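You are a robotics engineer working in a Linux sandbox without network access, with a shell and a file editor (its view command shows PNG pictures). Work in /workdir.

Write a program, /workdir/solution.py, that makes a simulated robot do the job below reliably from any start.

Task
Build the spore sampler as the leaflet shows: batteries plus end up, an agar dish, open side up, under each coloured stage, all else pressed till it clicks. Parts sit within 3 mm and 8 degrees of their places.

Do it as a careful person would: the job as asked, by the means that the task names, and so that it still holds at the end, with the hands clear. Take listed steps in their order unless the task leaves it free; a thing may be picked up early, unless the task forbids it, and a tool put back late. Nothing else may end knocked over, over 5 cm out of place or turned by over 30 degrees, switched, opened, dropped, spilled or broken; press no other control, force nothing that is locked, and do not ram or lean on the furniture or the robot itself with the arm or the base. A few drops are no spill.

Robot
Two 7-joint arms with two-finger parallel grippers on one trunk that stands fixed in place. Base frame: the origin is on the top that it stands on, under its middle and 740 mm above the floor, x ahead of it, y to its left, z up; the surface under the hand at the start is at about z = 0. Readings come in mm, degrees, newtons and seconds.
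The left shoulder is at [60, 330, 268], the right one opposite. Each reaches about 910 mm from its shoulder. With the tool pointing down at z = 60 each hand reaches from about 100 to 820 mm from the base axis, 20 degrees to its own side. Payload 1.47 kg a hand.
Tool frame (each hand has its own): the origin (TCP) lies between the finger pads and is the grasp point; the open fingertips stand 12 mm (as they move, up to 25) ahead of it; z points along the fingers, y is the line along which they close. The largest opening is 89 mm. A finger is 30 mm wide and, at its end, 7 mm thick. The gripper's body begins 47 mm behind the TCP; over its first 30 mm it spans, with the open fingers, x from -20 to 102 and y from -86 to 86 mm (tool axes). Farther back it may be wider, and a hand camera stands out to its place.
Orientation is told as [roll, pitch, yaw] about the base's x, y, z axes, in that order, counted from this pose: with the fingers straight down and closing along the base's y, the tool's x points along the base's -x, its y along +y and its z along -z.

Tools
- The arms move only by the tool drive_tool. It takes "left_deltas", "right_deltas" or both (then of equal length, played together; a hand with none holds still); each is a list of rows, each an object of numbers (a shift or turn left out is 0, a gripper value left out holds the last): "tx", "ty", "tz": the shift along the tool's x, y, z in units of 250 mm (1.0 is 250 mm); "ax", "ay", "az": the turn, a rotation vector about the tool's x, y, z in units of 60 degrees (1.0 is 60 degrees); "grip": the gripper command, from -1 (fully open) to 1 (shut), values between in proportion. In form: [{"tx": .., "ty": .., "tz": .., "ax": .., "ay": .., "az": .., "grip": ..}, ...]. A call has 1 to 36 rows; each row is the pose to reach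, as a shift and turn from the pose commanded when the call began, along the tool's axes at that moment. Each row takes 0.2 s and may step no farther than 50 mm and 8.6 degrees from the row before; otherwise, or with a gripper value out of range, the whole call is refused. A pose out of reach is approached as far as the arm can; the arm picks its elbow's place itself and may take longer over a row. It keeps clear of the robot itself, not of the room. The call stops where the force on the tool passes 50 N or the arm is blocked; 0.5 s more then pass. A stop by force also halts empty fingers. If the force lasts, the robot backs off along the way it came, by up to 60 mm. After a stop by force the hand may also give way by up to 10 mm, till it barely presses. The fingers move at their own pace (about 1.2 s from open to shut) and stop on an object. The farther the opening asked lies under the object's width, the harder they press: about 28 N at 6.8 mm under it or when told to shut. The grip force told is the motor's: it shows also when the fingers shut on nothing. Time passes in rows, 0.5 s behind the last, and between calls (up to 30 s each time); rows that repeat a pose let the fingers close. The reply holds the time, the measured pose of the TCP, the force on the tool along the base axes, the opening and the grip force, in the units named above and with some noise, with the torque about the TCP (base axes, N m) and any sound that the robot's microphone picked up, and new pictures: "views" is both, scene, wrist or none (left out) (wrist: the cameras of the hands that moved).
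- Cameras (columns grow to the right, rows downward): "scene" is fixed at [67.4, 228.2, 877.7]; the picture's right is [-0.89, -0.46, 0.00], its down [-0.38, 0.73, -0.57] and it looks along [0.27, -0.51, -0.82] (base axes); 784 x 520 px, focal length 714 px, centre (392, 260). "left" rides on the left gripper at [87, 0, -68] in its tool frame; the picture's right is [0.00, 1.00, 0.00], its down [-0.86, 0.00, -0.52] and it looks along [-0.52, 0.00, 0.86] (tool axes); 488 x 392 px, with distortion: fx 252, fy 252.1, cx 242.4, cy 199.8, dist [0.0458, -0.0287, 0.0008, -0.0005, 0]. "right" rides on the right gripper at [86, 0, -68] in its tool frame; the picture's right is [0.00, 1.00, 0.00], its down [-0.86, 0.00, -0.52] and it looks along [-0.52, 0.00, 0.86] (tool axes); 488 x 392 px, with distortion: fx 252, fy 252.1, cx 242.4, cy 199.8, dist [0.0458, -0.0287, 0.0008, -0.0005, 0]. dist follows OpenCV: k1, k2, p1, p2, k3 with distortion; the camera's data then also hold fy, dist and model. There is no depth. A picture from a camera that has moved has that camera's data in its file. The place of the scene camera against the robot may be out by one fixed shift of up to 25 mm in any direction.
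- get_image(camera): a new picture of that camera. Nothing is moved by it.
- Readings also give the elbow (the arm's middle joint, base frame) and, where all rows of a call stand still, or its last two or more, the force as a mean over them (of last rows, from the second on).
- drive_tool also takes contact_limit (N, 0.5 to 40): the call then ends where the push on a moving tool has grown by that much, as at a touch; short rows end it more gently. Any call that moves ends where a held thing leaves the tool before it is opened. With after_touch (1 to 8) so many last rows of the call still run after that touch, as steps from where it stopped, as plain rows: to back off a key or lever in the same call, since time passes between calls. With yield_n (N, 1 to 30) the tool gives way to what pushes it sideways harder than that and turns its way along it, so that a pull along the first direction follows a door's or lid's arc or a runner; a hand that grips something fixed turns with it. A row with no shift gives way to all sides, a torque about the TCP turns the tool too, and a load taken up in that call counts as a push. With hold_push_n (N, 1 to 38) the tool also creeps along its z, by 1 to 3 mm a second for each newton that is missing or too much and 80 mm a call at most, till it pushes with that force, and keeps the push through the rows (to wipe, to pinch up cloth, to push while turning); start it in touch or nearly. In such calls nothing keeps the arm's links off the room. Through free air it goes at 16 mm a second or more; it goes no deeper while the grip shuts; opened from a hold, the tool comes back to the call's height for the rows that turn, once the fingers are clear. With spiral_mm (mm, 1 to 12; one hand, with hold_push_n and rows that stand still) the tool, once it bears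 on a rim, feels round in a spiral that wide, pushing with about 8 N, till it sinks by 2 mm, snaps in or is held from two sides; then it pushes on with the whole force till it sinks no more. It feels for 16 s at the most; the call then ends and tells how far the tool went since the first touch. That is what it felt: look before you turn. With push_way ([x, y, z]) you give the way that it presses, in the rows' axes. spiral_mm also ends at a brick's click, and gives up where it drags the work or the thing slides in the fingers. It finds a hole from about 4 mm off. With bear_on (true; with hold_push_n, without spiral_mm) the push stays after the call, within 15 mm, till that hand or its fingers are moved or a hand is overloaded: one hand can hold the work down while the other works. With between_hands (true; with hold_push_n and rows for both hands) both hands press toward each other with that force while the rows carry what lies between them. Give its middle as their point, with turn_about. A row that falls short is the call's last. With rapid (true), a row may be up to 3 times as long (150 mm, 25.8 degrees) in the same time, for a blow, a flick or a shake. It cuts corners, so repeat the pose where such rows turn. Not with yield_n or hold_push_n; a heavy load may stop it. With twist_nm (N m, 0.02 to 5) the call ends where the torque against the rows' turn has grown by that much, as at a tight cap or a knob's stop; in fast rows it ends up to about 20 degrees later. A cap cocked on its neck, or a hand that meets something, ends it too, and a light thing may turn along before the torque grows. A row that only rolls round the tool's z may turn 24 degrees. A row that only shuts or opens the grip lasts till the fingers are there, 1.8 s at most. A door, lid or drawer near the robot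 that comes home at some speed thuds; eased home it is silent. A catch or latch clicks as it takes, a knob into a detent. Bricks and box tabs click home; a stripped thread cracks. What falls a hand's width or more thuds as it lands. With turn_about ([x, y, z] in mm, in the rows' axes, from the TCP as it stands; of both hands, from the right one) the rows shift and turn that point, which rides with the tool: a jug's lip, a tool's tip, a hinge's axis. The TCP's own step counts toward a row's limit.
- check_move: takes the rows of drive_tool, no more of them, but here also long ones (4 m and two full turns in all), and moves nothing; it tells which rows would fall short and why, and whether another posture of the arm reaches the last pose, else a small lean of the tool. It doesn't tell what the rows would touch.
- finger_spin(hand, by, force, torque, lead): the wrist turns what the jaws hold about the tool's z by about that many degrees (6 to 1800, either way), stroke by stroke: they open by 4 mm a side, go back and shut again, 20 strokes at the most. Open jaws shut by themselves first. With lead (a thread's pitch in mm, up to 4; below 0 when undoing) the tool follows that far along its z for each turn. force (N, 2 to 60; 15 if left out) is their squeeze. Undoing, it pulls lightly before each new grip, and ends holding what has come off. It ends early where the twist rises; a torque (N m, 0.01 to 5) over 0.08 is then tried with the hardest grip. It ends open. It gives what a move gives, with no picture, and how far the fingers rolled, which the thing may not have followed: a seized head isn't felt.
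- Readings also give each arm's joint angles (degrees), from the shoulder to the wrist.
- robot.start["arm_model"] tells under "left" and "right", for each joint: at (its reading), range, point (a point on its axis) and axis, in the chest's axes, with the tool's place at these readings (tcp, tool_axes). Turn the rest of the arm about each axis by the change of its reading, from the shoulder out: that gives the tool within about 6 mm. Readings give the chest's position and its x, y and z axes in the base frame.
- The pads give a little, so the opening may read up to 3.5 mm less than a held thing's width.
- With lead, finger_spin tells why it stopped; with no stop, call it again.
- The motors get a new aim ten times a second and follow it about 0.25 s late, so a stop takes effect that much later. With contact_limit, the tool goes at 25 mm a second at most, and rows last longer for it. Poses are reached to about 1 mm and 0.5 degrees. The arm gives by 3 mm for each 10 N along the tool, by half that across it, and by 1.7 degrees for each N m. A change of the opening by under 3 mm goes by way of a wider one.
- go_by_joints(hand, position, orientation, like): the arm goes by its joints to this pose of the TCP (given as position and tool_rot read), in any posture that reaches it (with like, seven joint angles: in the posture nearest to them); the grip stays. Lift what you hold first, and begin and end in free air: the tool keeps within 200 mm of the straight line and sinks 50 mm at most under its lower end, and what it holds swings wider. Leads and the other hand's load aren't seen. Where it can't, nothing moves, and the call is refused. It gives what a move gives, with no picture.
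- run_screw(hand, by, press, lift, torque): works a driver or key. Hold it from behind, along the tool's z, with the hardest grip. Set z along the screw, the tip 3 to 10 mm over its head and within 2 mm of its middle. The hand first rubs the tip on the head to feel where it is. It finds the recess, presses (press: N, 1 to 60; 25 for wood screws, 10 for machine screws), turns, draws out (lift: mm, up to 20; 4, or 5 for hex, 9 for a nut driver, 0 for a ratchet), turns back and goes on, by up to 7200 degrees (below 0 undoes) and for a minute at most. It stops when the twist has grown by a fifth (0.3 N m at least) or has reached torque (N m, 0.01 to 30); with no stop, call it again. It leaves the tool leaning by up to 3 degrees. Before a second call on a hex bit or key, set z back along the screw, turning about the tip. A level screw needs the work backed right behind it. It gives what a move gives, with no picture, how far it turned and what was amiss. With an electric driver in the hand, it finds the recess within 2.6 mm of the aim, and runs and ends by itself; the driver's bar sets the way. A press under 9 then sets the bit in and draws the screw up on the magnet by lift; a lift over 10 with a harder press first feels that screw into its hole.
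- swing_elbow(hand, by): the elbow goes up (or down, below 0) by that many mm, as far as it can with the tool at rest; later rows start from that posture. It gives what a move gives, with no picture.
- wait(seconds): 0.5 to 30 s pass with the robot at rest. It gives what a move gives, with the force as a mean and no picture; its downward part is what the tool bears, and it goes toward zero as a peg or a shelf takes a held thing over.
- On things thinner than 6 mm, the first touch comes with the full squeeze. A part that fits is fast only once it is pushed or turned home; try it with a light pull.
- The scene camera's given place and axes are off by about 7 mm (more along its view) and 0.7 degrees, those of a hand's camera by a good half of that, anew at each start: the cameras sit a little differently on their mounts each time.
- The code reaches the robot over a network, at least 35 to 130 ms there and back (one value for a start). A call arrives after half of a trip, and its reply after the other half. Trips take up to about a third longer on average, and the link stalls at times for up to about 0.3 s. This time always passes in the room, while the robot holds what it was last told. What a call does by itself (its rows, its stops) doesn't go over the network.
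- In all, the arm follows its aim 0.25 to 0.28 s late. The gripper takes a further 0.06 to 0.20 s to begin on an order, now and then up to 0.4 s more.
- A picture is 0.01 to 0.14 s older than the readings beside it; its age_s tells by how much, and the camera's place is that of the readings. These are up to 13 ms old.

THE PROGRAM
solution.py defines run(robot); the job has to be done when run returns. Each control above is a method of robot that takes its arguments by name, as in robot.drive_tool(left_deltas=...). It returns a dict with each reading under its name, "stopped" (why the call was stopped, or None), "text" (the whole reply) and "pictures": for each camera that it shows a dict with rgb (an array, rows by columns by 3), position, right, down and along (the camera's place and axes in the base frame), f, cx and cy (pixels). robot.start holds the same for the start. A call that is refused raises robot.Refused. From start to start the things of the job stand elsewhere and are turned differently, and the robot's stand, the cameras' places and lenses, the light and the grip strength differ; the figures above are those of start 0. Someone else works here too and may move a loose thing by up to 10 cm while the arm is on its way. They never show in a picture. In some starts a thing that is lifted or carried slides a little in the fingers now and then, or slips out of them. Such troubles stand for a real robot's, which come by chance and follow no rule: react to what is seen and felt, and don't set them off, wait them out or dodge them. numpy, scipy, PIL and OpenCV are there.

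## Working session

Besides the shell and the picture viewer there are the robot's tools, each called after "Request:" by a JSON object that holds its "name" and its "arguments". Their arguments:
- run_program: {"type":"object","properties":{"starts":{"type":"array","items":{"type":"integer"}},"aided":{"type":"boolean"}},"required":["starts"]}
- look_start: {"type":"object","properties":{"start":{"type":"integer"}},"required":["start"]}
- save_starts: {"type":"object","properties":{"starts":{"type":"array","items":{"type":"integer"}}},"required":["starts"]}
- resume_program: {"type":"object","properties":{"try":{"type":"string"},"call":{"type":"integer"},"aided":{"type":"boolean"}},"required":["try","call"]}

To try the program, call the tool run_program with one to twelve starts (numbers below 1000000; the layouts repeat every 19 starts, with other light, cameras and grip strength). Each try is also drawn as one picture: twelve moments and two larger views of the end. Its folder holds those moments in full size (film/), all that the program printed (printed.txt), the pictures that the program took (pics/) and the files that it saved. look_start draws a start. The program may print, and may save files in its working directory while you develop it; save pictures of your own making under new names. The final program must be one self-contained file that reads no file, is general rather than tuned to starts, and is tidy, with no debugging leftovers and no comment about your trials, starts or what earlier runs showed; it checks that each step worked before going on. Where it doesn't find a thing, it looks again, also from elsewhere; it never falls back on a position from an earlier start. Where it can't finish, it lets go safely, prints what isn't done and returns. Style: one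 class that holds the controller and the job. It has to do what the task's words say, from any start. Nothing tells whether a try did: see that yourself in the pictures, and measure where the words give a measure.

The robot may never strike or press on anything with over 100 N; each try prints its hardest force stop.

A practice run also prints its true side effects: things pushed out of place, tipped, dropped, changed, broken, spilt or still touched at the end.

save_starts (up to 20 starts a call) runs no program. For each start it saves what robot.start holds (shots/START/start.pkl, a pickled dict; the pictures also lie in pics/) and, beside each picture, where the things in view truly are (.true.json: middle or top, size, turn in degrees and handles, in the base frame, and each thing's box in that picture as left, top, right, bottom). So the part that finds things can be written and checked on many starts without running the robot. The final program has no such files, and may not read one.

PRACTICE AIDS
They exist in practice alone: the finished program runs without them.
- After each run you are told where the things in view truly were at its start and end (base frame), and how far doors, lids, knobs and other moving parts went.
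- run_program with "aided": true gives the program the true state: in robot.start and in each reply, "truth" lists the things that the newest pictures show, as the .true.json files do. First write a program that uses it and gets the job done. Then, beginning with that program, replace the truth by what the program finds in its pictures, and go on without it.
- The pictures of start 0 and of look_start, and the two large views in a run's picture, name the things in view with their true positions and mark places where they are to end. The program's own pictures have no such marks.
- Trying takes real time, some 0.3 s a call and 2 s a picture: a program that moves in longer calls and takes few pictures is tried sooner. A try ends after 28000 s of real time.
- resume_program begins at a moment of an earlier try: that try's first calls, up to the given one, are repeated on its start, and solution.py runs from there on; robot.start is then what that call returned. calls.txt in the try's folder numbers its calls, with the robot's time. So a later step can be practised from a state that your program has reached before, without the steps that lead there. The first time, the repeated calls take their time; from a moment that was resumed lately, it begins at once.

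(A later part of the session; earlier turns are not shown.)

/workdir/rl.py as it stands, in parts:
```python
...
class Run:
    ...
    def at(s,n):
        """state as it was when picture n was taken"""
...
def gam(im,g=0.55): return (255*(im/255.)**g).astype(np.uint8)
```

Request:
{"name": "run_program", "arguments": {"starts": [95,96,97,98,99,100,101,102,103,104,105,106]}}

```text
start 95: the program ran to its end; ended at 865 s after 676 calls; force stops 0; side effects: none; picture: runs/038_start95/film.png
truly, at the start (base frame, mm): sampler base middle [415.0, -246.0, 35.0], turned 105.0 degrees; agar dish middle [304.0, -667.0, 8.0], turned -94.0 degrees; agar dish middle [277.0, -560.0, 17.0], turned -68.0 degrees; agar dish middle [271.0, -448.0, 17.0], turned 136.0 degrees; agar dish middle [134.0, -471.0, 8.0], turned 177.0 degrees; agar dish middle [421.0, -553.0, 17.0], turned 146.0 degrees; sampler battery middle [422.0, -484.0, 34.0], turned 113.0 degrees; sampler battery middle [201.0, -633.0, 25.0], turned 164.0 degrees; blue jet stage middle [563.0, 0.0, 14.0], turned -13.0 degrees; green jet stage middle [483.0, -85.0, 23.0], turned -90.0 degrees; yellow jet stage middle [378.0, 5.0, 23.0], turned -90.0 degrees; red jet stage middle [294.0, -77.0, 23.0], turned 59.0 degrees; inlet cone middle [276.0, -213.0, 29.0], turned -127.0 degrees; dust cap middle [446.0, -415.0, 17.0], turned 3.0 degrees; flow meter middle [205.0, -41.0, 47.0], turned -154.0 degrees; battery cover middle [171.0, -388.0, 17.0], turned 137.0 degrees
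truly, at the end (base frame, mm): sampler base middle [415.0, -246.0, 35.0], turned 105.0 degrees; purple jet stage middle [416.0, -251.0, 69.0], turned 34.0 degrees; blue jet stage middle [416.0, -251.0, 91.0], turned -28.0 degrees; green jet stage middle [416.0, -251.0, 113.0], turned -107.0 degrees; yellow jet stage middle [416.0, -251.0, 135.0], turned -122.0 degrees; red jet stage middle [416.0, -251.0, 157.0], turned 14.0 degrees; inlet cone middle [416.0, -251.0, 186.0], turned -142.0 degrees; dust cap middle [416.0, -251.0, 202.0], turned 38.0 degrees; flow meter middle [434.0, -317.0, 80.0], turned -34.0 degrees; battery cover middle [398.0, -182.0, 66.0], turned -75.0 degrees
The spore sampler is built.
676 865s END t 865 net 9 pops 1
94 170s seek [201.1, -633.6, 24.9] {'battery': 1}
104 183s   found [33, 36] battery [114.7, -609.6, 0.0] tilt 0.0 like 0.52 match 0.71  cpu 0
104 183s seek [114.7, -609.6, 24.9] {'battery': 1}
112 193s   found [37, 40] battery [114.7, -609.7, 0.0] tilt 0.0 like 0.51 match 0.72  cpu 0
139 229s seek [171.4, -387.9, 17.1] {'cover': 1}
148 243s   found [47, 50] battery cover [172.7, -387.9, 6.3] tilt 7.9 like 0.66 match 0.64  cpu 1
487 644s   EV pop | None w 48.2
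502 668s   pushed purple stage right
t 865 calls 676 pics 126 cpu 30 net 9 pops 1

start 96: the program ran to its end; ended at 825 s after 656 calls; force stops 0; side effects: none; picture: runs/038_start96/film.png
truly, at the start (base frame, mm): sampler base middle [393.0, -130.0, 35.0], turned -90.0 degrees; agar dish middle [484.0, -94.0, 17.0], turned 66.0 degrees; agar dish middle [490.0, -202.0, 17.0], turned -60.0 degrees; agar dish middle [341.0, -273.0, 17.0], turned -177.0 degrees; agar dish middle [269.0, -496.0, 8.0], turned -80.0 degrees; agar dish middle [175.0, -333.0, 13.0], turned 9.0 degrees; sampler battery middle [447.0, -374.0, 34.0], turned 104.0 degrees; sampler battery middle [311.0, -34.0, 34.0], turned -147.0 degrees; purple jet stage middle [181.0, -135.0, 21.0], turned -151.0 degrees; blue jet stage middle [473.0, 146.0, 23.0], turned -52.0 degrees; green jet stage middle [471.0, 20.0, 23.0], turned -154.0 degrees; yellow jet stage middle [361.0, 118.0, 23.0], turned -167.0 degrees; dust cap middle [367.0, 49.0, 17.0], turned -176.0 degrees; flow meter middle [373.0, -366.0, 47.0], turned -59.0 degrees; battery cover middle [180.0, -420.0, 18.0], turned -28.0 degrees; red long-sleeved top middle [450.0, -548.0, 28.0]
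truly, at the end (base frame, mm): sampler base middle [393.0, -130.0, 35.0], turned -90.0 degrees; purple jet stage middle [393.0, -125.0, 69.0], turned -116.0 degrees; blue jet stage middle [393.0, -125.0, 91.0], turned -81.0 degrees; green jet stage middle [393.0, -125.0, 113.0], turned -168.0 degrees; yellow jet stage middle [393.0, -125.0, 135.0], turned 164.0 degrees; red jet stage middle [393.0, -125.0, 157.0], turned -23.0 degrees; inlet cone middle [393.0, -125.0, 186.0], turned -118.0 degrees; dust cap middle [393.0, -125.0, 203.0], turned 170.0 degrees; flow meter middle [393.0, -56.0, 80.0], turned 2.0 degrees; battery cover middle [393.0, -196.0, 66.0], turned -90.0 degrees
The spore sampler is built.
656 825s END t 825 net 9 pops 0
61 111s survey base [393.4, -130.3, 8.3] yaw -90 match 0.97 missing {} cpu 14
114 194s seek [180.9, -420.0, 18.0] {'cover': 1}
123 208s   found [38, 41] battery cover [183.1, -420.3, 7.2] tilt 13.4 like 0.74 match 0.84  cpu 1
192 293s seek [181.4, -134.9, 19.7] {'purple': 1}
201 305s   found [53, 56] purple stage [185.6, -134.9, 7.5] tilt 16.1 like 0.65 match 0.80  cpu 0
209 321s seek [181.4, -134.8, 20.2] {'purple': 1}
219 336s   found [59, 62] purple stage [134.5, -174.2, 0.0] tilt 0.0 like 0.
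t 825 calls 656 pics 131 cpu 28 net 9 pops 0

start 97: the program ran to its end; ended at 894 s after 708 calls; force stops 0; side effects: none; picture: runs/038_start97/film.png
truly, at the start (base frame, mm): sampler base middle [393.0, -80.0, 35.0], turned -90.0 degrees; agar dish middle [493.0, -213.0, 17.0], turned -157.0 degrees; agar dish middle [494.0, -305.0, 17.0], turned 31.0 degrees; agar dish middle [157.0, -78.0, 8.0], turned -65.0 degrees; agar dish middle [302.0, -75.0, 17.0], turned 19.0 degrees; agar dish middle [127.0, -252.0, 8.0], turned -121.0 degrees; sampler battery middle [334.0, -339.0, 34.0], turned 29.0 degrees; sampler battery middle [418.0, -253.0, 34.0], turned -40.0 degrees; purple jet stage middle [364.0, 116.0, 23.0], turned 136.0 degrees; blue jet stage middle [468.0, 205.0, 23.0], turned -90.0 degrees; green jet stage middle [483.0, 115.0, 23.0], turned -90.0 degrees; yellow jet stage middle [253.0, -8.0, 23.0], turned 178.0 degrees; red jet stage middle [212.0, 194.0, 23.0], turned -116.0 degrees; inlet cone middle [177.0, 110.0, 27.0], turned -84.0 degrees; dust cap middle [479.0, -34.0, 17.0], turned -66.0 degrees; flow meter middle [475.0, -112.0, 47.0], turned -107.0 degrees
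truly, at the end (base frame, mm): sampler base middle [393.0, -80.0, 35.0], turned -90.0 degrees; agar dish middle [393.0, -76.0, 151.0], turned -90.0 degrees; purple jet stage middle [393.0, -75.0, 69.0], turned 149.0 degrees; blue jet stage middle [393.0, -75.0, 91.0], turned -119.0 degrees; green jet stage middle [393.0, -75.0, 113.0], turned -119.0 degrees; yellow jet stage middle [393.0, -75.0, 135.0], turned 146.0 degrees; red jet stage middle [393.0, -75.0, 157.0], turned -162.0 degrees; inlet cone middle [393.0, -75.0, 186.0], turned -143.0 degrees; dust cap middle [393.0, -75.0, 202.0], turned -68.0 degrees; flow meter middle [393.0, -6.0, 80.0], turned -63.0 degrees; battery cover middle [393.0, -146.0, 66.0], turned -90.0 degrees
The spore sampler is built.
707 894s END t 894 net 9 pops 5
307 402s seek [482.9, 114.7, 19.8] {'green': 1}
316 416s   found [71, 74] green stage [483.4, 115.9, 9.0] tilt 0.0 like 0.67 match 0.66  cpu 0
425 547s GO refused left [128.5, -250.1, 140.0] it found no way there; nothing moved
428 549s GO refused left [128.5, -250.1, 144.0] it found no way there; nothing moved
430 551s GO refused left [128.5, -250.1, 140.0] it found no way there; nothing moved
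433 553s GO refused left [128.5, -250.1, 144.0] it found no way there; nothing moved
433 553s travel F
t 894 calls 707 pics 121 cpu 28 net 9 pops 5

start 98: the program ran to its end; ended at 832 s after 667 calls; force stops 0; side effects: none; picture: runs/038_start98/film.png
truly, at the start (base frame, mm): sampler base middle [393.0, 20.0, 35.0], turned -90.0 degrees; agar dish middle [296.0, -174.0, 17.0], turned 6.0 degrees; agar dish middle [288.0, -111.0, 17.0], turned 89.0 degrees; agar dish middle [165.0, -244.0, 8.0], turned -160.0 degrees; agar dish middle [243.0, -237.0, 17.0], turned -44.0 degrees; agar dish middle [129.0, 63.0, 8.0], turned 178.0 degrees; sampler battery middle [504.0, 98.0, 34.0], turned 168.0 degrees; sampler battery middle [381.0, -150.0, 34.0], turned -109.0 degrees; purple jet stage middle [402.0, 195.0, 23.0], turned -18.0 degrees; blue jet stage middle [272.0, 173.0, 23.0], turned 24.0 degrees; green jet stage middle [483.0, 215.0, 23.0], turned -90.0 degrees; yellow jet stage middle [172.0, 187.0, 19.0], turned -68.0 degrees; red jet stage middle [391.0, 304.0, 23.0], turned 159.0 degrees; inlet cone middle [552.0, 307.0, 25.0], turned 163.0 degrees; dust cap middle [241.0, -30.0, 17.0], turned -121.0 degrees; flow meter middle [295.0, 39.0, 47.0], turned -15.0 degrees
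truly, at the end (base frame, mm): sampler base middle [393.0, 20.0, 35.0], turned -90.0 degrees; purple jet stage middle [393.0, 25.0, 69.0], turned -4.0 degrees; blue jet stage middle [393.0, 25.0, 91.0], turned -8.0 degrees; green jet stage middle [393.0, 25.0, 113.0], turned -89.0 degrees; yellow jet stage middle [393.0, 25.0, 135.0], turned -112.0 degrees; red jet stage middle [393.0, 25.0, 157.0], turned 129.0 degrees; inlet cone middle [393.0, 25.0, 186.0], turned 117.0 degrees; dust cap middle [393.0, 26.0, 203.0], turned -101.0 degrees; flow meter middle [393.0, 94.0, 80.0], turned 1.0 degrees; battery cover middle [393.0, -46.0, 66.0], turned -90.0 degrees
The spore sampler is built.
667 832s END t 832 net 9 pops 0
67 121s seek [381.5, -149.9, 33.9] {'battery': 1}
77 137s   found [28, 31] battery [364.6, -202.5, 9.0] tilt 0.0 like 0.40 match 0.87  cpu 0
132 203s seek [182.2, -137.1, 19.2] {'cover': 1}
141 217s   found [44, 47] battery cover [184.1, -136.6, 9.3] tilt 10.4 like 0.75 match 0.90  cpu 1
173 262s   lower battery cover False from [-0.1, -0.4, 11.1] to [-2.7, 6.9, 6.2] F [-0.2, 0.0, 0.2] un 1
411 537s seek [172.7, 186.8, 18.8] {'yellow': 1}
420 552s   found [94, 97] yellow stage [175.8, 187.6, 5.9
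t 832 calls 667 pics 133 cpu 25 net 9 pops 0

start 99: the program ran to its end; ended at 895 s after 741 calls; force stops 0; side effects: none; picture: runs/038_start99/film.png
truly, at the start (base frame, mm): sampler base middle [393.0, 20.0, 35.0], turned -90.0 degrees; agar dish middle [543.0, -246.0, 12.0], turned -145.0 degrees; agar dish middle [370.0, -273.0, 17.0], turned 179.0 degrees; agar dish middle [373.0, -118.0, 17.0], turned -4.0 degrees; agar dish middle [225.0, -41.0, 17.0], turned -163.0 degrees; agar dish middle [302.0, -18.0, 17.0], turned 169.0 degrees; sampler battery middle [217.0, -194.0, 34.0], turned -13.0 degrees; sampler battery middle [189.0, -322.0, 13.0], turned 179.0 degrees; purple jet stage middle [385.0, 193.0, 23.0], turned -135.0 degrees; blue jet stage middle [468.0, 305.0, 23.0], turned -90.0 degrees; green jet stage middle [483.0, 215.0, 23.0], turned -90.0 degrees; yellow jet stage middle [378.0, 305.0, 23.0], turned -90.0 degrees; red jet stage middle [143.0, 153.0, 14.0], turned 98.0 degrees; inlet cone middle [242.0, 84.0, 29.0], turned -14.0 degrees; dust cap middle [248.0, -103.0, 17.0], turned -92.0 degrees; flow meter middle [325.0, -246.0, 47.0], turned 57.0 degrees
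truly, at the end (base frame, mm): sampler base middle [393.0, 20.0, 35.0], turned -90.0 degrees; purple jet stage middle [393.0, 25.0, 69.0], turned -121.0 degrees; blue jet stage middle [393.0, 25.0, 91.0], turned -131.0 degrees; green jet stage middle [393.0, 25.0, 113.0], turned -121.0 degrees; yellow jet stage middle [393.0, 25.0, 135.0], turned -121.0 degrees; red jet stage middle [393.0, 25.0, 157.0], turned 68.0 degrees; inlet cone middle [393.0, 25.0, 186.0], turned -32.0 degrees; dust cap middle [393.0, 25.0, 203.0], turned -92.0 degrees; flow meter middle [393.0, 94.0, 80.0], turned -124.0 degrees; battery cover middle [393.0, -46.0, 66.0], turned -90.0 degrees
The spore sampler is built.
741 895s END t 895 net 9 pops 1
93 163s seek [189.8, -322.2, 12.7] {'battery': 1}
103 181s   found [32, 35] battery [190.3, -297.0, 12.9] tilt 91.2 like 0.52 match 0.79  cpu 2
103 181s plan battery [190.3, -297.0, 12.9] tilt 91 right cost 32.0 lean 90/45 w 50 open 62 seat False cpu 0.7
134 223s plan battery [213.6, -220.6, 21.9] tilt 90 left cost 23.0 lean 60/31 w 26 open 38 seat False cpu 0.4
343 463s   held v77 blue stage [392.9, 21.4, 154.4] tilt 0.5 like 0.48 match 0.55  change [0.9, -0.8, 2.3] 0.3 deg
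499 626s seek [543.9
t 895 calls 741 pics 131 cpu 31 net 9 pops 1

start 100: the program ran to its end; ended at 1084 s after 829 calls; force stops 0; side effects: none; picture: runs/038_start100/film.png
truly, at the start (base frame, mm): sampler base middle [394.0, -87.0, 35.0], turned -166.0 degrees; agar dish middle [328.0, 25.0, 17.0], turned -32.0 degrees; agar dish middle [374.0, -238.0, 17.0], turned -36.0 degrees; agar dish middle [385.0, -307.0, 17.0], turned 129.0 degrees; agar dish middle [302.0, -363.0, 12.0], turned -171.0 degrees; agar dish middle [173.0, -257.0, 12.0], turned 146.0 degrees; sampler battery middle [313.0, -251.0, 34.0], turned 178.0 degrees; sampler battery middle [571.0, -301.0, 13.0], turned -99.0 degrees; purple jet stage middle [417.0, 81.0, 23.0], turned 40.0 degrees; blue jet stage middle [505.0, 246.0, 23.0], turned 85.0 degrees; green jet stage middle [483.0, 165.0, 23.0], turned -90.0 degrees; yellow jet stage middle [383.0, 174.0, 23.0], turned -33.0 degrees; red jet stage middle [178.0, 55.0, 20.0], turned -159.0 degrees; inlet cone middle [218.0, 156.0, 29.0], turned -109.0 degrees; dust cap middle [215.0, -186.0, 17.0], turned 45.0 degrees; flow meter middle [307.0, 96.0, 47.0], turned -144.0 degrees
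truly, at the end (base frame, mm): sampler base middle [394.0, -87.0, 35.0], turned -166.0 degrees; purple jet stage middle [399.0, -86.0, 69.0], turned 70.0 degrees; blue jet stage middle [399.0, -86.0, 91.0], turned 42.0 degrees; green jet stage middle [399.0, -86.0, 113.0], turned -104.0 degrees; yellow jet stage middle [399.0, -86.0, 135.0], turned -66.0 degrees; red jet stage middle [399.0, -86.0, 157.0], turned 138.0 degrees; inlet cone middle [399.0, -86.0, 186.0], turned -140.0 degrees; dust cap middle [399.0, -85.0, 203.0], turned 74.0 degrees; flow meter middle [466.0, -69.0, 80.0], turned -114.0 degrees; battery cover middle [330.0, -103.0, 66.0], turned -166.0 degrees
The spore sampler is built.
829 1084s END t 1084 net 9 pops 2
89 168s seek [570.7, -300.9, 12.5] {'battery': 1}
100 187s   found [32, 35] battery [545.9, -297.2, 12.6] tilt 91.8 like 0.55 match 0.77  cpu 2
100 187s plan battery [545.9, -297.2, 12.6] tilt 92 right cost 13.7 lean 90/2 w 50 open 62 seat False cpu 0.9
129 225s plan battery [453.7, -299.7, 21.9] tilt 90 right cost 21.0 lean 45/45 w 26 open 38 seat False cpu 0.5
187 299s seek [155.9, -30.8, 15.8] {'cover': 1}
196 311s   found [52, 55] battery cover [156.6, -31.0, 5.3] tilt 6.5 like 0.66 match 0.
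t 1084 calls 829 pics 154 cpu 40 net 9 pops 2

start 101: the program ran to its end; ended at 955 s after 738 calls; force stops 0; side effects: none; picture: runs/038_start101/film.png
truly, at the start (base frame, mm): sampler base middle [393.0, -130.0, 35.0], turned -90.0 degrees; agar dish middle [296.0, -406.0, 17.0], turned -113.0 degrees; agar dish middle [418.0, -413.0, 17.0], turned -26.0 degrees; agar dish middle [485.0, -182.0, 17.0], turned -149.0 degrees; agar dish middle [225.0, -342.0, 17.0], turned 172.0 degrees; agar dish middle [123.0, -79.0, 8.0], turned -96.0 degrees; sampler battery middle [303.0, -139.0, 34.0], turned 102.0 degrees; sampler battery middle [258.0, 6.0, 34.0], turned 144.0 degrees; purple jet stage middle [280.0, -202.0, 23.0], turned 75.0 degrees; blue jet stage middle [536.0, 156.0, 21.0], turned -172.0 degrees; green jet stage middle [487.0, 28.0, 23.0], turned -176.0 degrees; yellow jet stage middle [197.0, 117.0, 23.0], turned -97.0 degrees; red jet stage middle [366.0, 26.0, 23.0], turned -27.0 degrees; inlet cone middle [165.0, -210.0, 25.0], turned 104.0 degrees; dust cap middle [381.0, 94.0, 17.0], turned 164.0 degrees; flow meter middle [304.0, -298.0, 47.0], turned 136.0 degrees
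truly, at the end (base frame, mm): sampler base middle [393.0, -130.0, 35.0], turned -90.0 degrees; purple jet stage middle [393.0, -125.0, 69.0], turned 90.0 degrees; blue jet stage middle [393.0, -125.0, 91.0], turned 148.0 degrees; green jet stage middle [393.0, -125.0, 113.0], turned 169.0 degrees; yellow jet stage middle [393.0, -125.0, 135.0], turned -143.0 degrees; red jet stage middle [393.0, -125.0, 157.0], turned -41.0 degrees; inlet cone middle [393.0, -125.0, 186.0], turned 152.0 degrees; dust cap middle [393.0, -125.0, 203.0], turned 148.0 degrees; flow meter middle [393.0, -56.0, 80.0], turned 16.0 degrees; battery cover middle [393.0, -196.0, 66.0], turned -90.0 degrees
The spore sampler is built.
738 955s END t 955 net 9 pops 0
73 135s   EV None | stopped in row 2 (left hand): the held thing left the tool; the commanded pose is now the measured one w 0.3
74 136s seek [302.2, -137.8, 89.8] {'battery': 1}
83 151s   found [29, 32] battery [301.6, -147.0, 18.0] tilt 55.6 like 0.44 match 0.64  cpu 7
83 151s plan battery [301.6, -147.0, 18.0] tilt 56 right cost 31.0 lean 90/54 w 50 open 62 seat False cpu 0.7
96 179s   grip False w 52.0 at [288.2, -145.8, 52.1]
98 182s seek [286.1, -161.9, 32.1] {'battery': 1}
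107 193s   foun
t 955 calls 738 pics 155 cpu 48 net 9 pops 0

start 102: the program ran to its end; ended at 814 s after 660 calls; force stops 0; side effects: none; picture: runs/038_start102/film.png
truly, at the start (base frame, mm): sampler base middle [393.0, 120.0, 35.0], turned -90.0 degrees; agar dish middle [576.0, -167.0, 8.0], turned -117.0 degrees; agar dish middle [481.0, -142.0, 17.0], turned -78.0 degrees; agar dish middle [103.0, -56.0, 8.0], turned -136.0 degrees; agar dish middle [289.0, -307.0, 8.0], turned 122.0 degrees; agar dish middle [146.0, -148.0, 8.0], turned -167.0 degrees; sampler battery middle [408.0, -42.0, 34.0], turned 159.0 degrees; sampler battery middle [413.0, -166.0, 34.0], turned 67.0 degrees; purple jet stage middle [226.0, 365.0, 23.0], turned 11.0 degrees; blue jet stage middle [492.0, 403.0, 23.0], turned 22.0 degrees; green jet stage middle [483.0, 315.0, 23.0], turned -90.0 degrees; yellow jet stage middle [381.0, 361.0, 23.0], turned 109.0 degrees; red jet stage middle [303.0, 355.0, 23.0], turned -90.0 degrees; inlet cone middle [269.0, 192.0, 29.0], turned 89.0 degrees; dust cap middle [353.0, 283.0, 17.0], turned -67.0 degrees; flow meter middle [306.0, 65.0, 47.0], turned 140.0 degrees
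truly, at the end (base frame, mm): sampler base middle [393.0, 120.0, 35.0], turned -90.0 degrees; purple jet stage middle [393.0, 125.0, 69.0], turned -23.0 degrees; blue jet stage middle [393.0, 125.0, 91.0], turned -23.0 degrees; green jet stage middle [393.0, 125.0, 113.0], turned -122.0 degrees; yellow jet stage middle [393.0, 125.0, 135.0], turned 78.0 degrees; red jet stage middle [393.0, 125.0, 157.0], turned -118.0 degrees; inlet cone middle [393.0, 125.0, 186.0], turned 72.0 degrees; dust cap middle [393.0, 125.0, 202.0], turned -84.0 degrees; flow meter middle [393.0, 194.0, 80.0], turned 109.0 degrees; battery cover middle [393.0, 54.0, 66.0], turned 90.0 degrees
The spore sampler is built.
660 814s END t 814 net 9 pops 0
113 180s seek [162.7, 99.6, 15.6] {'cover': 1}
122 195s   found [38, 41] battery cover [165.2, 99.4, 6.3] tilt 8.8 like 0.70 match 0.79  cpu 1
660 814s END t 814 net 9 pops 0
t 814 calls 660 pics 117 cpu 23 net 9 pops 0

start 103: the program ran to its end; ended at 814 s after 672 calls; force stops 0; side effects: none; picture: runs/038_start103/film.png
truly, at the start (base frame, mm): sampler base middle [393.0, -280.0, 35.0], turned -90.0 degrees; agar dish middle [486.0, -278.0, 17.0], turned 42.0 degrees; agar dish middle [478.0, -352.0, 17.0], turned 170.0 degrees; agar dish middle [202.0, -336.0, 17.0], turned 163.0 degrees; agar dish middle [292.0, -393.0, 17.0], turned -113.0 degrees; agar dish middle [180.0, -222.0, 14.0], turned -97.0 degrees; sampler battery middle [111.0, -453.0, 25.0], turned -163.0 degrees; sampler battery middle [413.0, -544.0, 34.0], turned -106.0 degrees; purple jet stage middle [403.0, -97.0, 23.0], turned 9.0 degrees; blue jet stage middle [588.0, -15.0, 14.0], turned 164.0 degrees; green jet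 stage middle [432.0, -11.0, 23.0], turned -89.0 degrees; yellow jet stage middle [233.0, -38.0, 23.0], turned 33.0 degrees; red jet stage middle [319.0, -70.0, 23.0], turned -5.0 degrees; inlet cone middle [196.0, -133.0, 29.0], turned -65.0 degrees; dust cap middle [300.0, -167.0, 17.0], turned 8.0 degrees; flow meter middle [309.0, -251.0, 47.0], turned 140.0 degrees
truly, at the end (base frame, mm): sampler base middle [393.0, -280.0, 35.0], turned -90.0 degrees; agar dish middle [393.0, -274.0, 151.0], turned -52.0 degrees; purple jet stage middle [393.0, -275.0, 69.0], turned 10.0 degrees; blue jet stage middle [393.0, -275.0, 91.0], turned 147.0 degrees; green jet stage middle [393.0, -275.0, 113.0], turned -118.0 degrees; yellow jet stage middle [393.0, -275.0, 135.0], turned -11.0 degrees; red jet stage middle [393.0, -275.0, 157.0], turned -35.0 degrees; inlet cone middle [393.0, -275.0, 186.0], turned -111.0 degrees; dust cap middle [393.0, -275.0, 202.0], turned -18.0 degrees; flow meter middle [393.0, -206.0, 80.0], turned 170.0 degrees; battery cover middle [393.0, -346.0, 66.0], turned 90.0 degrees
The spore sampler is built.
672 814s END t 814 net 9 pops 1
116 195s seek [261.8, -508.2, 19.6] {'cover': 1}
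126 207s   found [39, 42] battery cover [300.1, -472.2, 9.0] tilt 0.0 like 0.77 match 0.78  cpu 1
433 532s seek [180.3, -222.2, 13.3] {'dish': 1}
442 547s   found [92, 95] agar dish [181.8, -222.1, 5.6] tilt 16.6 like 0.71 match 0.69  cpu 0
614 738s   EV snap, pop | None w 6.0
616 740s   home dust cap True un 1
636 768s   pushed purple stage right lean 60 un 0
672 814s END t 814 net 9 pops 1
t 814 calls 672 pics 122 cpu 28 net 9 pops 1

start 104: the program ran to its end; ended at 1003 s after 752 calls; force stops 0; side effects: none; picture: runs/038_start104/film.png
truly, at the start (base frame, mm): sampler base middle [365.0, -103.0, 35.0], turned 88.0 degrees; agar dish middle [301.0, -247.0, 17.0], turned 31.0 degrees; agar dish middle [471.0, -104.0, 17.0], turned 161.0 degrees; agar dish middle [235.0, -232.0, 17.0], turned 105.0 degrees; agar dish middle [451.0, -316.0, 17.0], turned 95.0 degrees; agar dish middle [148.0, -247.0, 8.0], turned -127.0 degrees; sampler battery middle [398.0, -266.0, 34.0], turned -70.0 degrees; sampler battery middle [104.0, -111.0, 25.0], turned -163.0 degrees; purple jet stage middle [470.0, 8.0, 23.0], turned 107.0 degrees; blue jet stage middle [468.0, 205.0, 23.0], turned -90.0 degrees; green jet stage middle [176.0, 140.0, 20.0], turned 174.0 degrees; yellow jet stage middle [388.0, 195.0, 23.0], turned -73.0 degrees; red jet stage middle [303.0, 155.0, 23.0], turned -90.0 degrees; inlet cone middle [316.0, 62.0, 29.0], turned -10.0 degrees; dust cap middle [219.0, -93.0, 17.0], turned -3.0 degrees; flow meter middle [454.0, 84.0, 47.0], turned 147.0 degrees
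truly, at the end (base frame, mm): sampler base middle [365.0, -103.0, 35.0], turned 88.0 degrees; purple jet stage middle [365.0, -108.0, 69.0], turned 106.0 degrees; blue jet stage middle [365.0, -108.0, 91.0], turned -73.0 degrees; green jet stage middle [365.0, -108.0, 113.0], turned 111.0 degrees; yellow jet stage middle [365.0, -108.0, 135.0], turned -84.0 degrees; red jet stage middle [365.0, -108.0, 157.0], turned -106.0 degrees; inlet cone middle [365.0, -108.0, 186.0], turned -13.0 degrees; dust cap middle [365.0, -108.0, 203.0], turned 7.0 degrees; flow meter middle [363.0, -177.0, 80.0], turned 85.0 degrees; battery cover middle [367.0, -37.0, 66.0], turned 88.0 degrees
The spore sampler is built.
752 1003s END t 1003 net 9 pops 1
257 362s   EV None | stopped (left hand): the held thing left the tool; the commanded pose is now the measured one w 0.3
257 362s travel False left [366.2, -109.2, 182.3] -> [366.4, -108.6, 182.3] cpu 0.0
258 364s seek [364.6, -109.6, 156.0] {'blue': 1}
267 379s   found [63, 66] blue stage [460.4, -111.6, 35.1] tilt 178.4 like 0.62 match 0.71  cpu 1
267 379s seek [460.8, -111.7, 22.0] {'blue': 1}
275 394s   found [67, 70] blue stage [461.2, -111.8, 35.1] tilt 179.1 like 0.64 match 0.71  cpu 1
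27
t 1003 calls 752 pics 143 cpu 34 net 9 pops 1

start 105: the program ran to its end; ended at 940 s after 599 calls; force stops 0; side effects: none; picture: runs/038_start105/film.png
truly, at the start (base frame, mm): sampler base middle [393.0, -180.0, 35.0], turned -90.0 degrees; agar dish middle [344.0, -550.0, 8.0], turned -88.0 degrees; agar dish middle [459.0, -366.0, 17.0], turned -94.0 degrees; agar dish middle [225.0, -376.0, 17.0], turned -141.0 degrees; agar dish middle [492.0, -272.0, 17.0], turned 163.0 degrees; sampler battery middle [281.0, -315.0, 34.0], turned -178.0 degrees; sampler battery middle [394.0, -460.0, 34.0], turned 18.0 degrees; purple jet stage middle [397.0, -12.0, 23.0], turned -126.0 degrees; blue jet stage middle [468.0, 105.0, 23.0], turned -90.0 degrees; green jet stage middle [260.0, -114.0, 23.0], turned 112.0 degrees; yellow jet stage middle [378.0, 105.0, 23.0], turned -90.0 degrees; red jet stage middle [158.0, -160.0, 14.0], turned -67.0 degrees; inlet cone middle [175.0, 45.0, 26.0], turned -131.0 degrees; dust cap middle [191.0, -230.0, 17.0], turned 69.0 degrees; flow meter middle [155.0, -27.0, 38.0], turned -58.0 degrees; battery cover middle [373.0, -374.0, 20.0], turned 65.0 degrees
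truly, at the end (base frame, mm): sampler base middle [393.0, -180.0, 35.0], turned -90.0 degrees; agar dish middle [106.0, -390.0, 8.0], turned -35.0 degrees; purple jet stage middle [393.0, -175.0, 69.0], turned -141.0 degrees; blue jet stage middle [393.0, -175.0, 91.0], turned -122.0 degrees; green jet stage middle [393.0, -175.0, 113.0], turned 127.0 degrees; yellow jet stage middle [393.0, -175.0, 135.0], turned -120.0 degrees; red jet stage middle [158.0, -160.0, 14.0], turned -67.0 degrees; inlet cone middle [174.0, 45.0, 26.0], turned -131.0 degrees; dust cap middle [191.0, -230.0, 17.0], turned 69.0 degrees; flow meter middle [155.0, -27.0, 38.0], turned -58.0 degrees; battery cover middle [393.0, -246.0, 66.0], turned 90.0 degrees
Not fitted: agar dish, red stage, inlet cone, dust cap, flow meter
598 940s END t 940 net 5 pops 0
59 112s seek [394.0, -180.0, 8.7] {'battery': 1}
67 140s   found [26, 29] battery [395.0, -455.3, 9.0] tilt 0.0 like 0.57 match 1.00  cpu 3
96 180s seek [395.0, -455.3, 33.9] {'battery': 1}
107 201s   found [36, 39] battery [395.0, -459.8, 9.0] tilt 0.0 like 0.51 match 0.76  cpu 0
292 435s travel False left [-40.0, 760.0, 380.0] -> [227.6, -374.9, 123.0] cpu 0.6
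429 599s seek [107.0, -459.3, 7.5] {'dish': 1}
437 614s   found [97, 99] agar dish [107.4, -389.2, 0.0] tilt 0.0 like 0.65 match 0.80  
t 940 calls 598 pics 146 cpu 57 net 5 pops 0

start 106: the program ran to its end; ended at 844 s after 674 calls; force stops 0; side effects: none; picture: runs/038_start106/film.png
truly, at the start (base frame, mm): sampler base middle [393.0, -80.0, 35.0], turned -90.0 degrees; agar dish middle [491.0, -165.0, 17.0], turned 43.0 degrees; agar dish middle [195.0, -208.0, 17.0], turned -54.0 degrees; agar dish middle [387.0, -335.0, 17.0], turned -43.0 degrees; agar dish middle [173.0, -281.0, 12.0], turned -45.0 degrees; agar dish middle [297.0, -98.0, 17.0], turned -71.0 degrees; sampler battery middle [148.0, -43.0, 25.0], turned -125.0 degrees; sampler battery middle [572.0, -340.0, 25.0], turned -10.0 degrees; purple jet stage middle [378.0, 81.0, 23.0], turned -49.0 degrees; blue jet stage middle [468.0, 205.0, 23.0], turned -90.0 degrees; green jet stage middle [544.0, 182.0, 19.0], turned -101.0 degrees; yellow jet stage middle [390.0, 201.0, 23.0], turned 23.0 degrees; red jet stage middle [283.0, 129.0, 23.0], turned -13.0 degrees; inlet cone middle [179.0, 164.0, 27.0], turned -62.0 degrees; dust cap middle [299.0, -225.0, 17.0], turned 144.0 degrees; flow meter middle [203.0, -19.0, 47.0], turned -10.0 degrees
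truly, at the end (base frame, mm): sampler base middle [393.0, -80.0, 35.0], turned -90.0 degrees; purple jet stage middle [393.0, -75.0, 69.0], turned -64.0 degrees; blue jet stage middle [393.0, -75.0, 91.0], turned -109.0 degrees; green jet stage middle [393.0, -75.0, 113.0], turned -136.0 degrees; yellow jet stage middle [393.0, -75.0, 135.0], turned 10.0 degrees; red jet stage middle [393.0, -75.0, 157.0], turned -29.0 degrees; inlet cone middle [393.0, -75.0, 186.0], turned -118.0 degrees; dust cap middle [393.0, -75.0, 203.0], turned 159.0 degrees; flow meter middle [393.0, -6.0, 80.0], turned -146.0 degrees; battery cover middle [393.0, -146.0, 66.0], turned -90.0 degrees
The spore sampler is built.
674 844s END t 844 net 9 pops 0
128 199s seek [265.4, -433.6, 15.1] {'cover': 1}
137 210s   found [38, 41] battery cover [265.3, -432.3, 5.2] tilt 5.9 like 0.67 match 0.80  cpu 1
330 430s seek [544.6, 182.5, 18.9] {'green': 1}
339 444s   found [75, 78] green stage [541.5, 182.2, 5.8] tilt 16.2 like 0.67 match 0.77  cpu 0
447 565s seek [173.1, -280.4, 13.0] {'dish': 1}
456 576s   found [95, 98] agar dish [174.5, -280.0, 4.9] tilt 15.0 like 0.70 match 0.89  cpu 0
529 661s seek [179.3, 164.4, 27.1] {'cone': 1}
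538 676s   found [1
t 844 calls 674 pics 129 cpu 24 net 9 pops 0
```

```bash
cd /workdir && awk '$1>=425' runs/038_start105/log.txt | cut -c1-170 | head -60; cat > t89.py <<'E'
from rl import *
R=Run('038_start105'); ims=[]
for n in range(97,105):
    S,v=R.at(n); ims.append(gam(v.rgb,0.8))
a=np.vstack([np.hstack(ims[:4]),np.hstack(ims[4:])])
cv2.imwrite('tmp/a.png',a[...,::-1])
E
python3 t89.py
```

```text
427 597s   sight v95 agar dish [107.0, -459.3, -0.0] tilt 0.0 like 0.67 match 0.93  moved [-0.3, -0.3, -0.0]
429 599s   sight v96 agar dish [107.2, -458.4, -0.0] tilt 0.0 like 0.11 match 0.07  moved [0.2, 0.9, 0.0]
429 599s seek [107.0, -459.3, 7.5] {'dish': 1}
437 614s   found [97, 99] agar dish [107.4, -389.2, 0.0] tilt 0.0 like 0.65 match 0.80  cpu 0
437 614s seek done {}
437 614s plan agar dish [107.4, -389.2, 0.0] tilt 0 None cpu 0.7
437 614s seek [107.4, -389.2, 7.5] {'dish': 1}
442 627s   found [100, 101] agar dish [108.3, -388.5, 0.0] tilt 0.0 like 0.46 match 0.70  cpu 0
442 627s seek done {}
442 627s plan agar dish [108.3, -388.5, 0.0] tilt 0 None cpu 0.6
442 627s seek [108.3, -388.5, 7.5] {'dish': 1}
449 640s   found [102, 103] agar dish [107.8, -389.1, 0.0] tilt 0.0 like 0.48 match 0.73  cpu 0
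449 640s seek done {}
449 640s plan agar dish [107.8, -389.1, 0.0] tilt 0 None cpu 0.7
449 640s seek [107.8, -389.1, 7.5] {'dish': 1}
456 654s   found [104, 105] agar dish [107.8, -389.1, 0.0] tilt 0.0 like 0.49 match 0.75  cpu 0
456 654s seek done {}
456 654s plan agar dish [107.8, -389.1, 0.0] tilt 0 None cpu 0.7
456 654s seek [107.8, -389.1, 7.5] {'dish': 1}
463 668s   found [106, 107] agar dish [108.1, -389.0, 0.0] tilt 0.0 like 0.46 match 0.74  cpu 0
463 668s seek done {}
463 668s plan agar dish [108.1, -389.0, 0.0] tilt 0 None cpu 0.7
463 668s seek [108.1, -389.0, 7.5] {'dish': 1}
470 683s   found [108, 109] agar dish [107.8, -389.2, 0.0] tilt 0.0 like 0.43 match 0.74  cpu 0
470 683s seek done {}
470 683s plan agar dish [107.8, -389.2, 0.0] tilt 0 None cpu 0.7
470 683s seek [107.8, -389.2, 7.5] {'dish': 1}
477 698s   found [110, 111] agar dish [108.0, -388.8, 0.0] tilt 0.0 like 0.45 match 0.74  cpu 0
477 698s seek done {}
477 698s plan agar dish [108.0, -388.8, 0.0] tilt 0 None cpu 0.7
477 698s seek [108.0, -388.8, 7.5] {'dish': 1}
484 711s   found [112, 113] agar dish [108.1, -389.2, 0.0] tilt 0.0 like 0.43 match 0.71  cpu 0
484 711s seek done {}
484 711s plan agar dish [108.1, -389.2, 0.0] tilt 0 None cpu 0.7
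484 711s seek [108.1, -389.2, 7.5] {'dish': 1}
491 725s   found [114, 115] agar dish [108.0, -388.8, 0.0] tilt 0.0 like 0.48 match 0.75  cpu 0
491 725s seek done {}
491 725s plan agar dish [108.0, -388.8, 0.0] tilt 0 None cpu 0.7
491 725s seek [108.0, -388.8, 7.5] {'dish': 1}
498 739s   found [116, 117] agar dish [107.9, -389.3, 0.0] tilt 0.0 like 0.47 match 0.76  cpu 0
498 739s seek done {}
498 739s plan agar dish [107.9, -389.3, 0.0] tilt 0 None cpu 0.7
498 739s seek [107.9, -389.3, 7.5] {'dish': 1}
505 754s   found [118, 119] agar dish [107.8, -389.3, 0.0] tilt 0.0 like 0.46 match 0.74  cpu 0
505 754s seek done {}
505 754s plan agar dish [107.8, -389.3, 0.0] tilt 0 None cpu 0.7
505 754s seek [107.8, -389.3, 7.5] {'dish': 1}
512 769s   found [120, 121] agar dish [108.0, -388.5, 0.0] tilt 0.0 like 0.50 match 0.72  cpu 0
512 769s seek done {}
512 769s plan agar dish [108.0, -388.5, 0.0] tilt 0 None cpu 0.7
512 769s seek [108.0, -388.5, 7.5] {'dish': 1}
519 783s   found [122, 123] agar dish [107.8, -388.9, 0.0] tilt 0.0 like 0.43 match 0.74  cpu 0
519 783s seek done {}
519 783s plan agar dish [107.8, -388.9, 0.0] tilt 0 None cpu 0.6
519 783s seek [107.8, -388.9, 7.5] {'dish': 1}
526 797s   found [124, 125] agar dish [107.8, -389.2, 0.0] tilt 0.0 like 0.47 match 0.77  cpu 0
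526 797s seek done {}
526 797s plan agar dish [107.8, -389.2, 0.0] tilt 0 None cpu 0.6
526 797s seek [107.8, -389.2, 7.5] {'dish': 1}
533 812s   found [126, 127] agar dish [107.7, -389.0, 0.0] tilt 0.0 like 0.44 match 0.69  cpu 0
```

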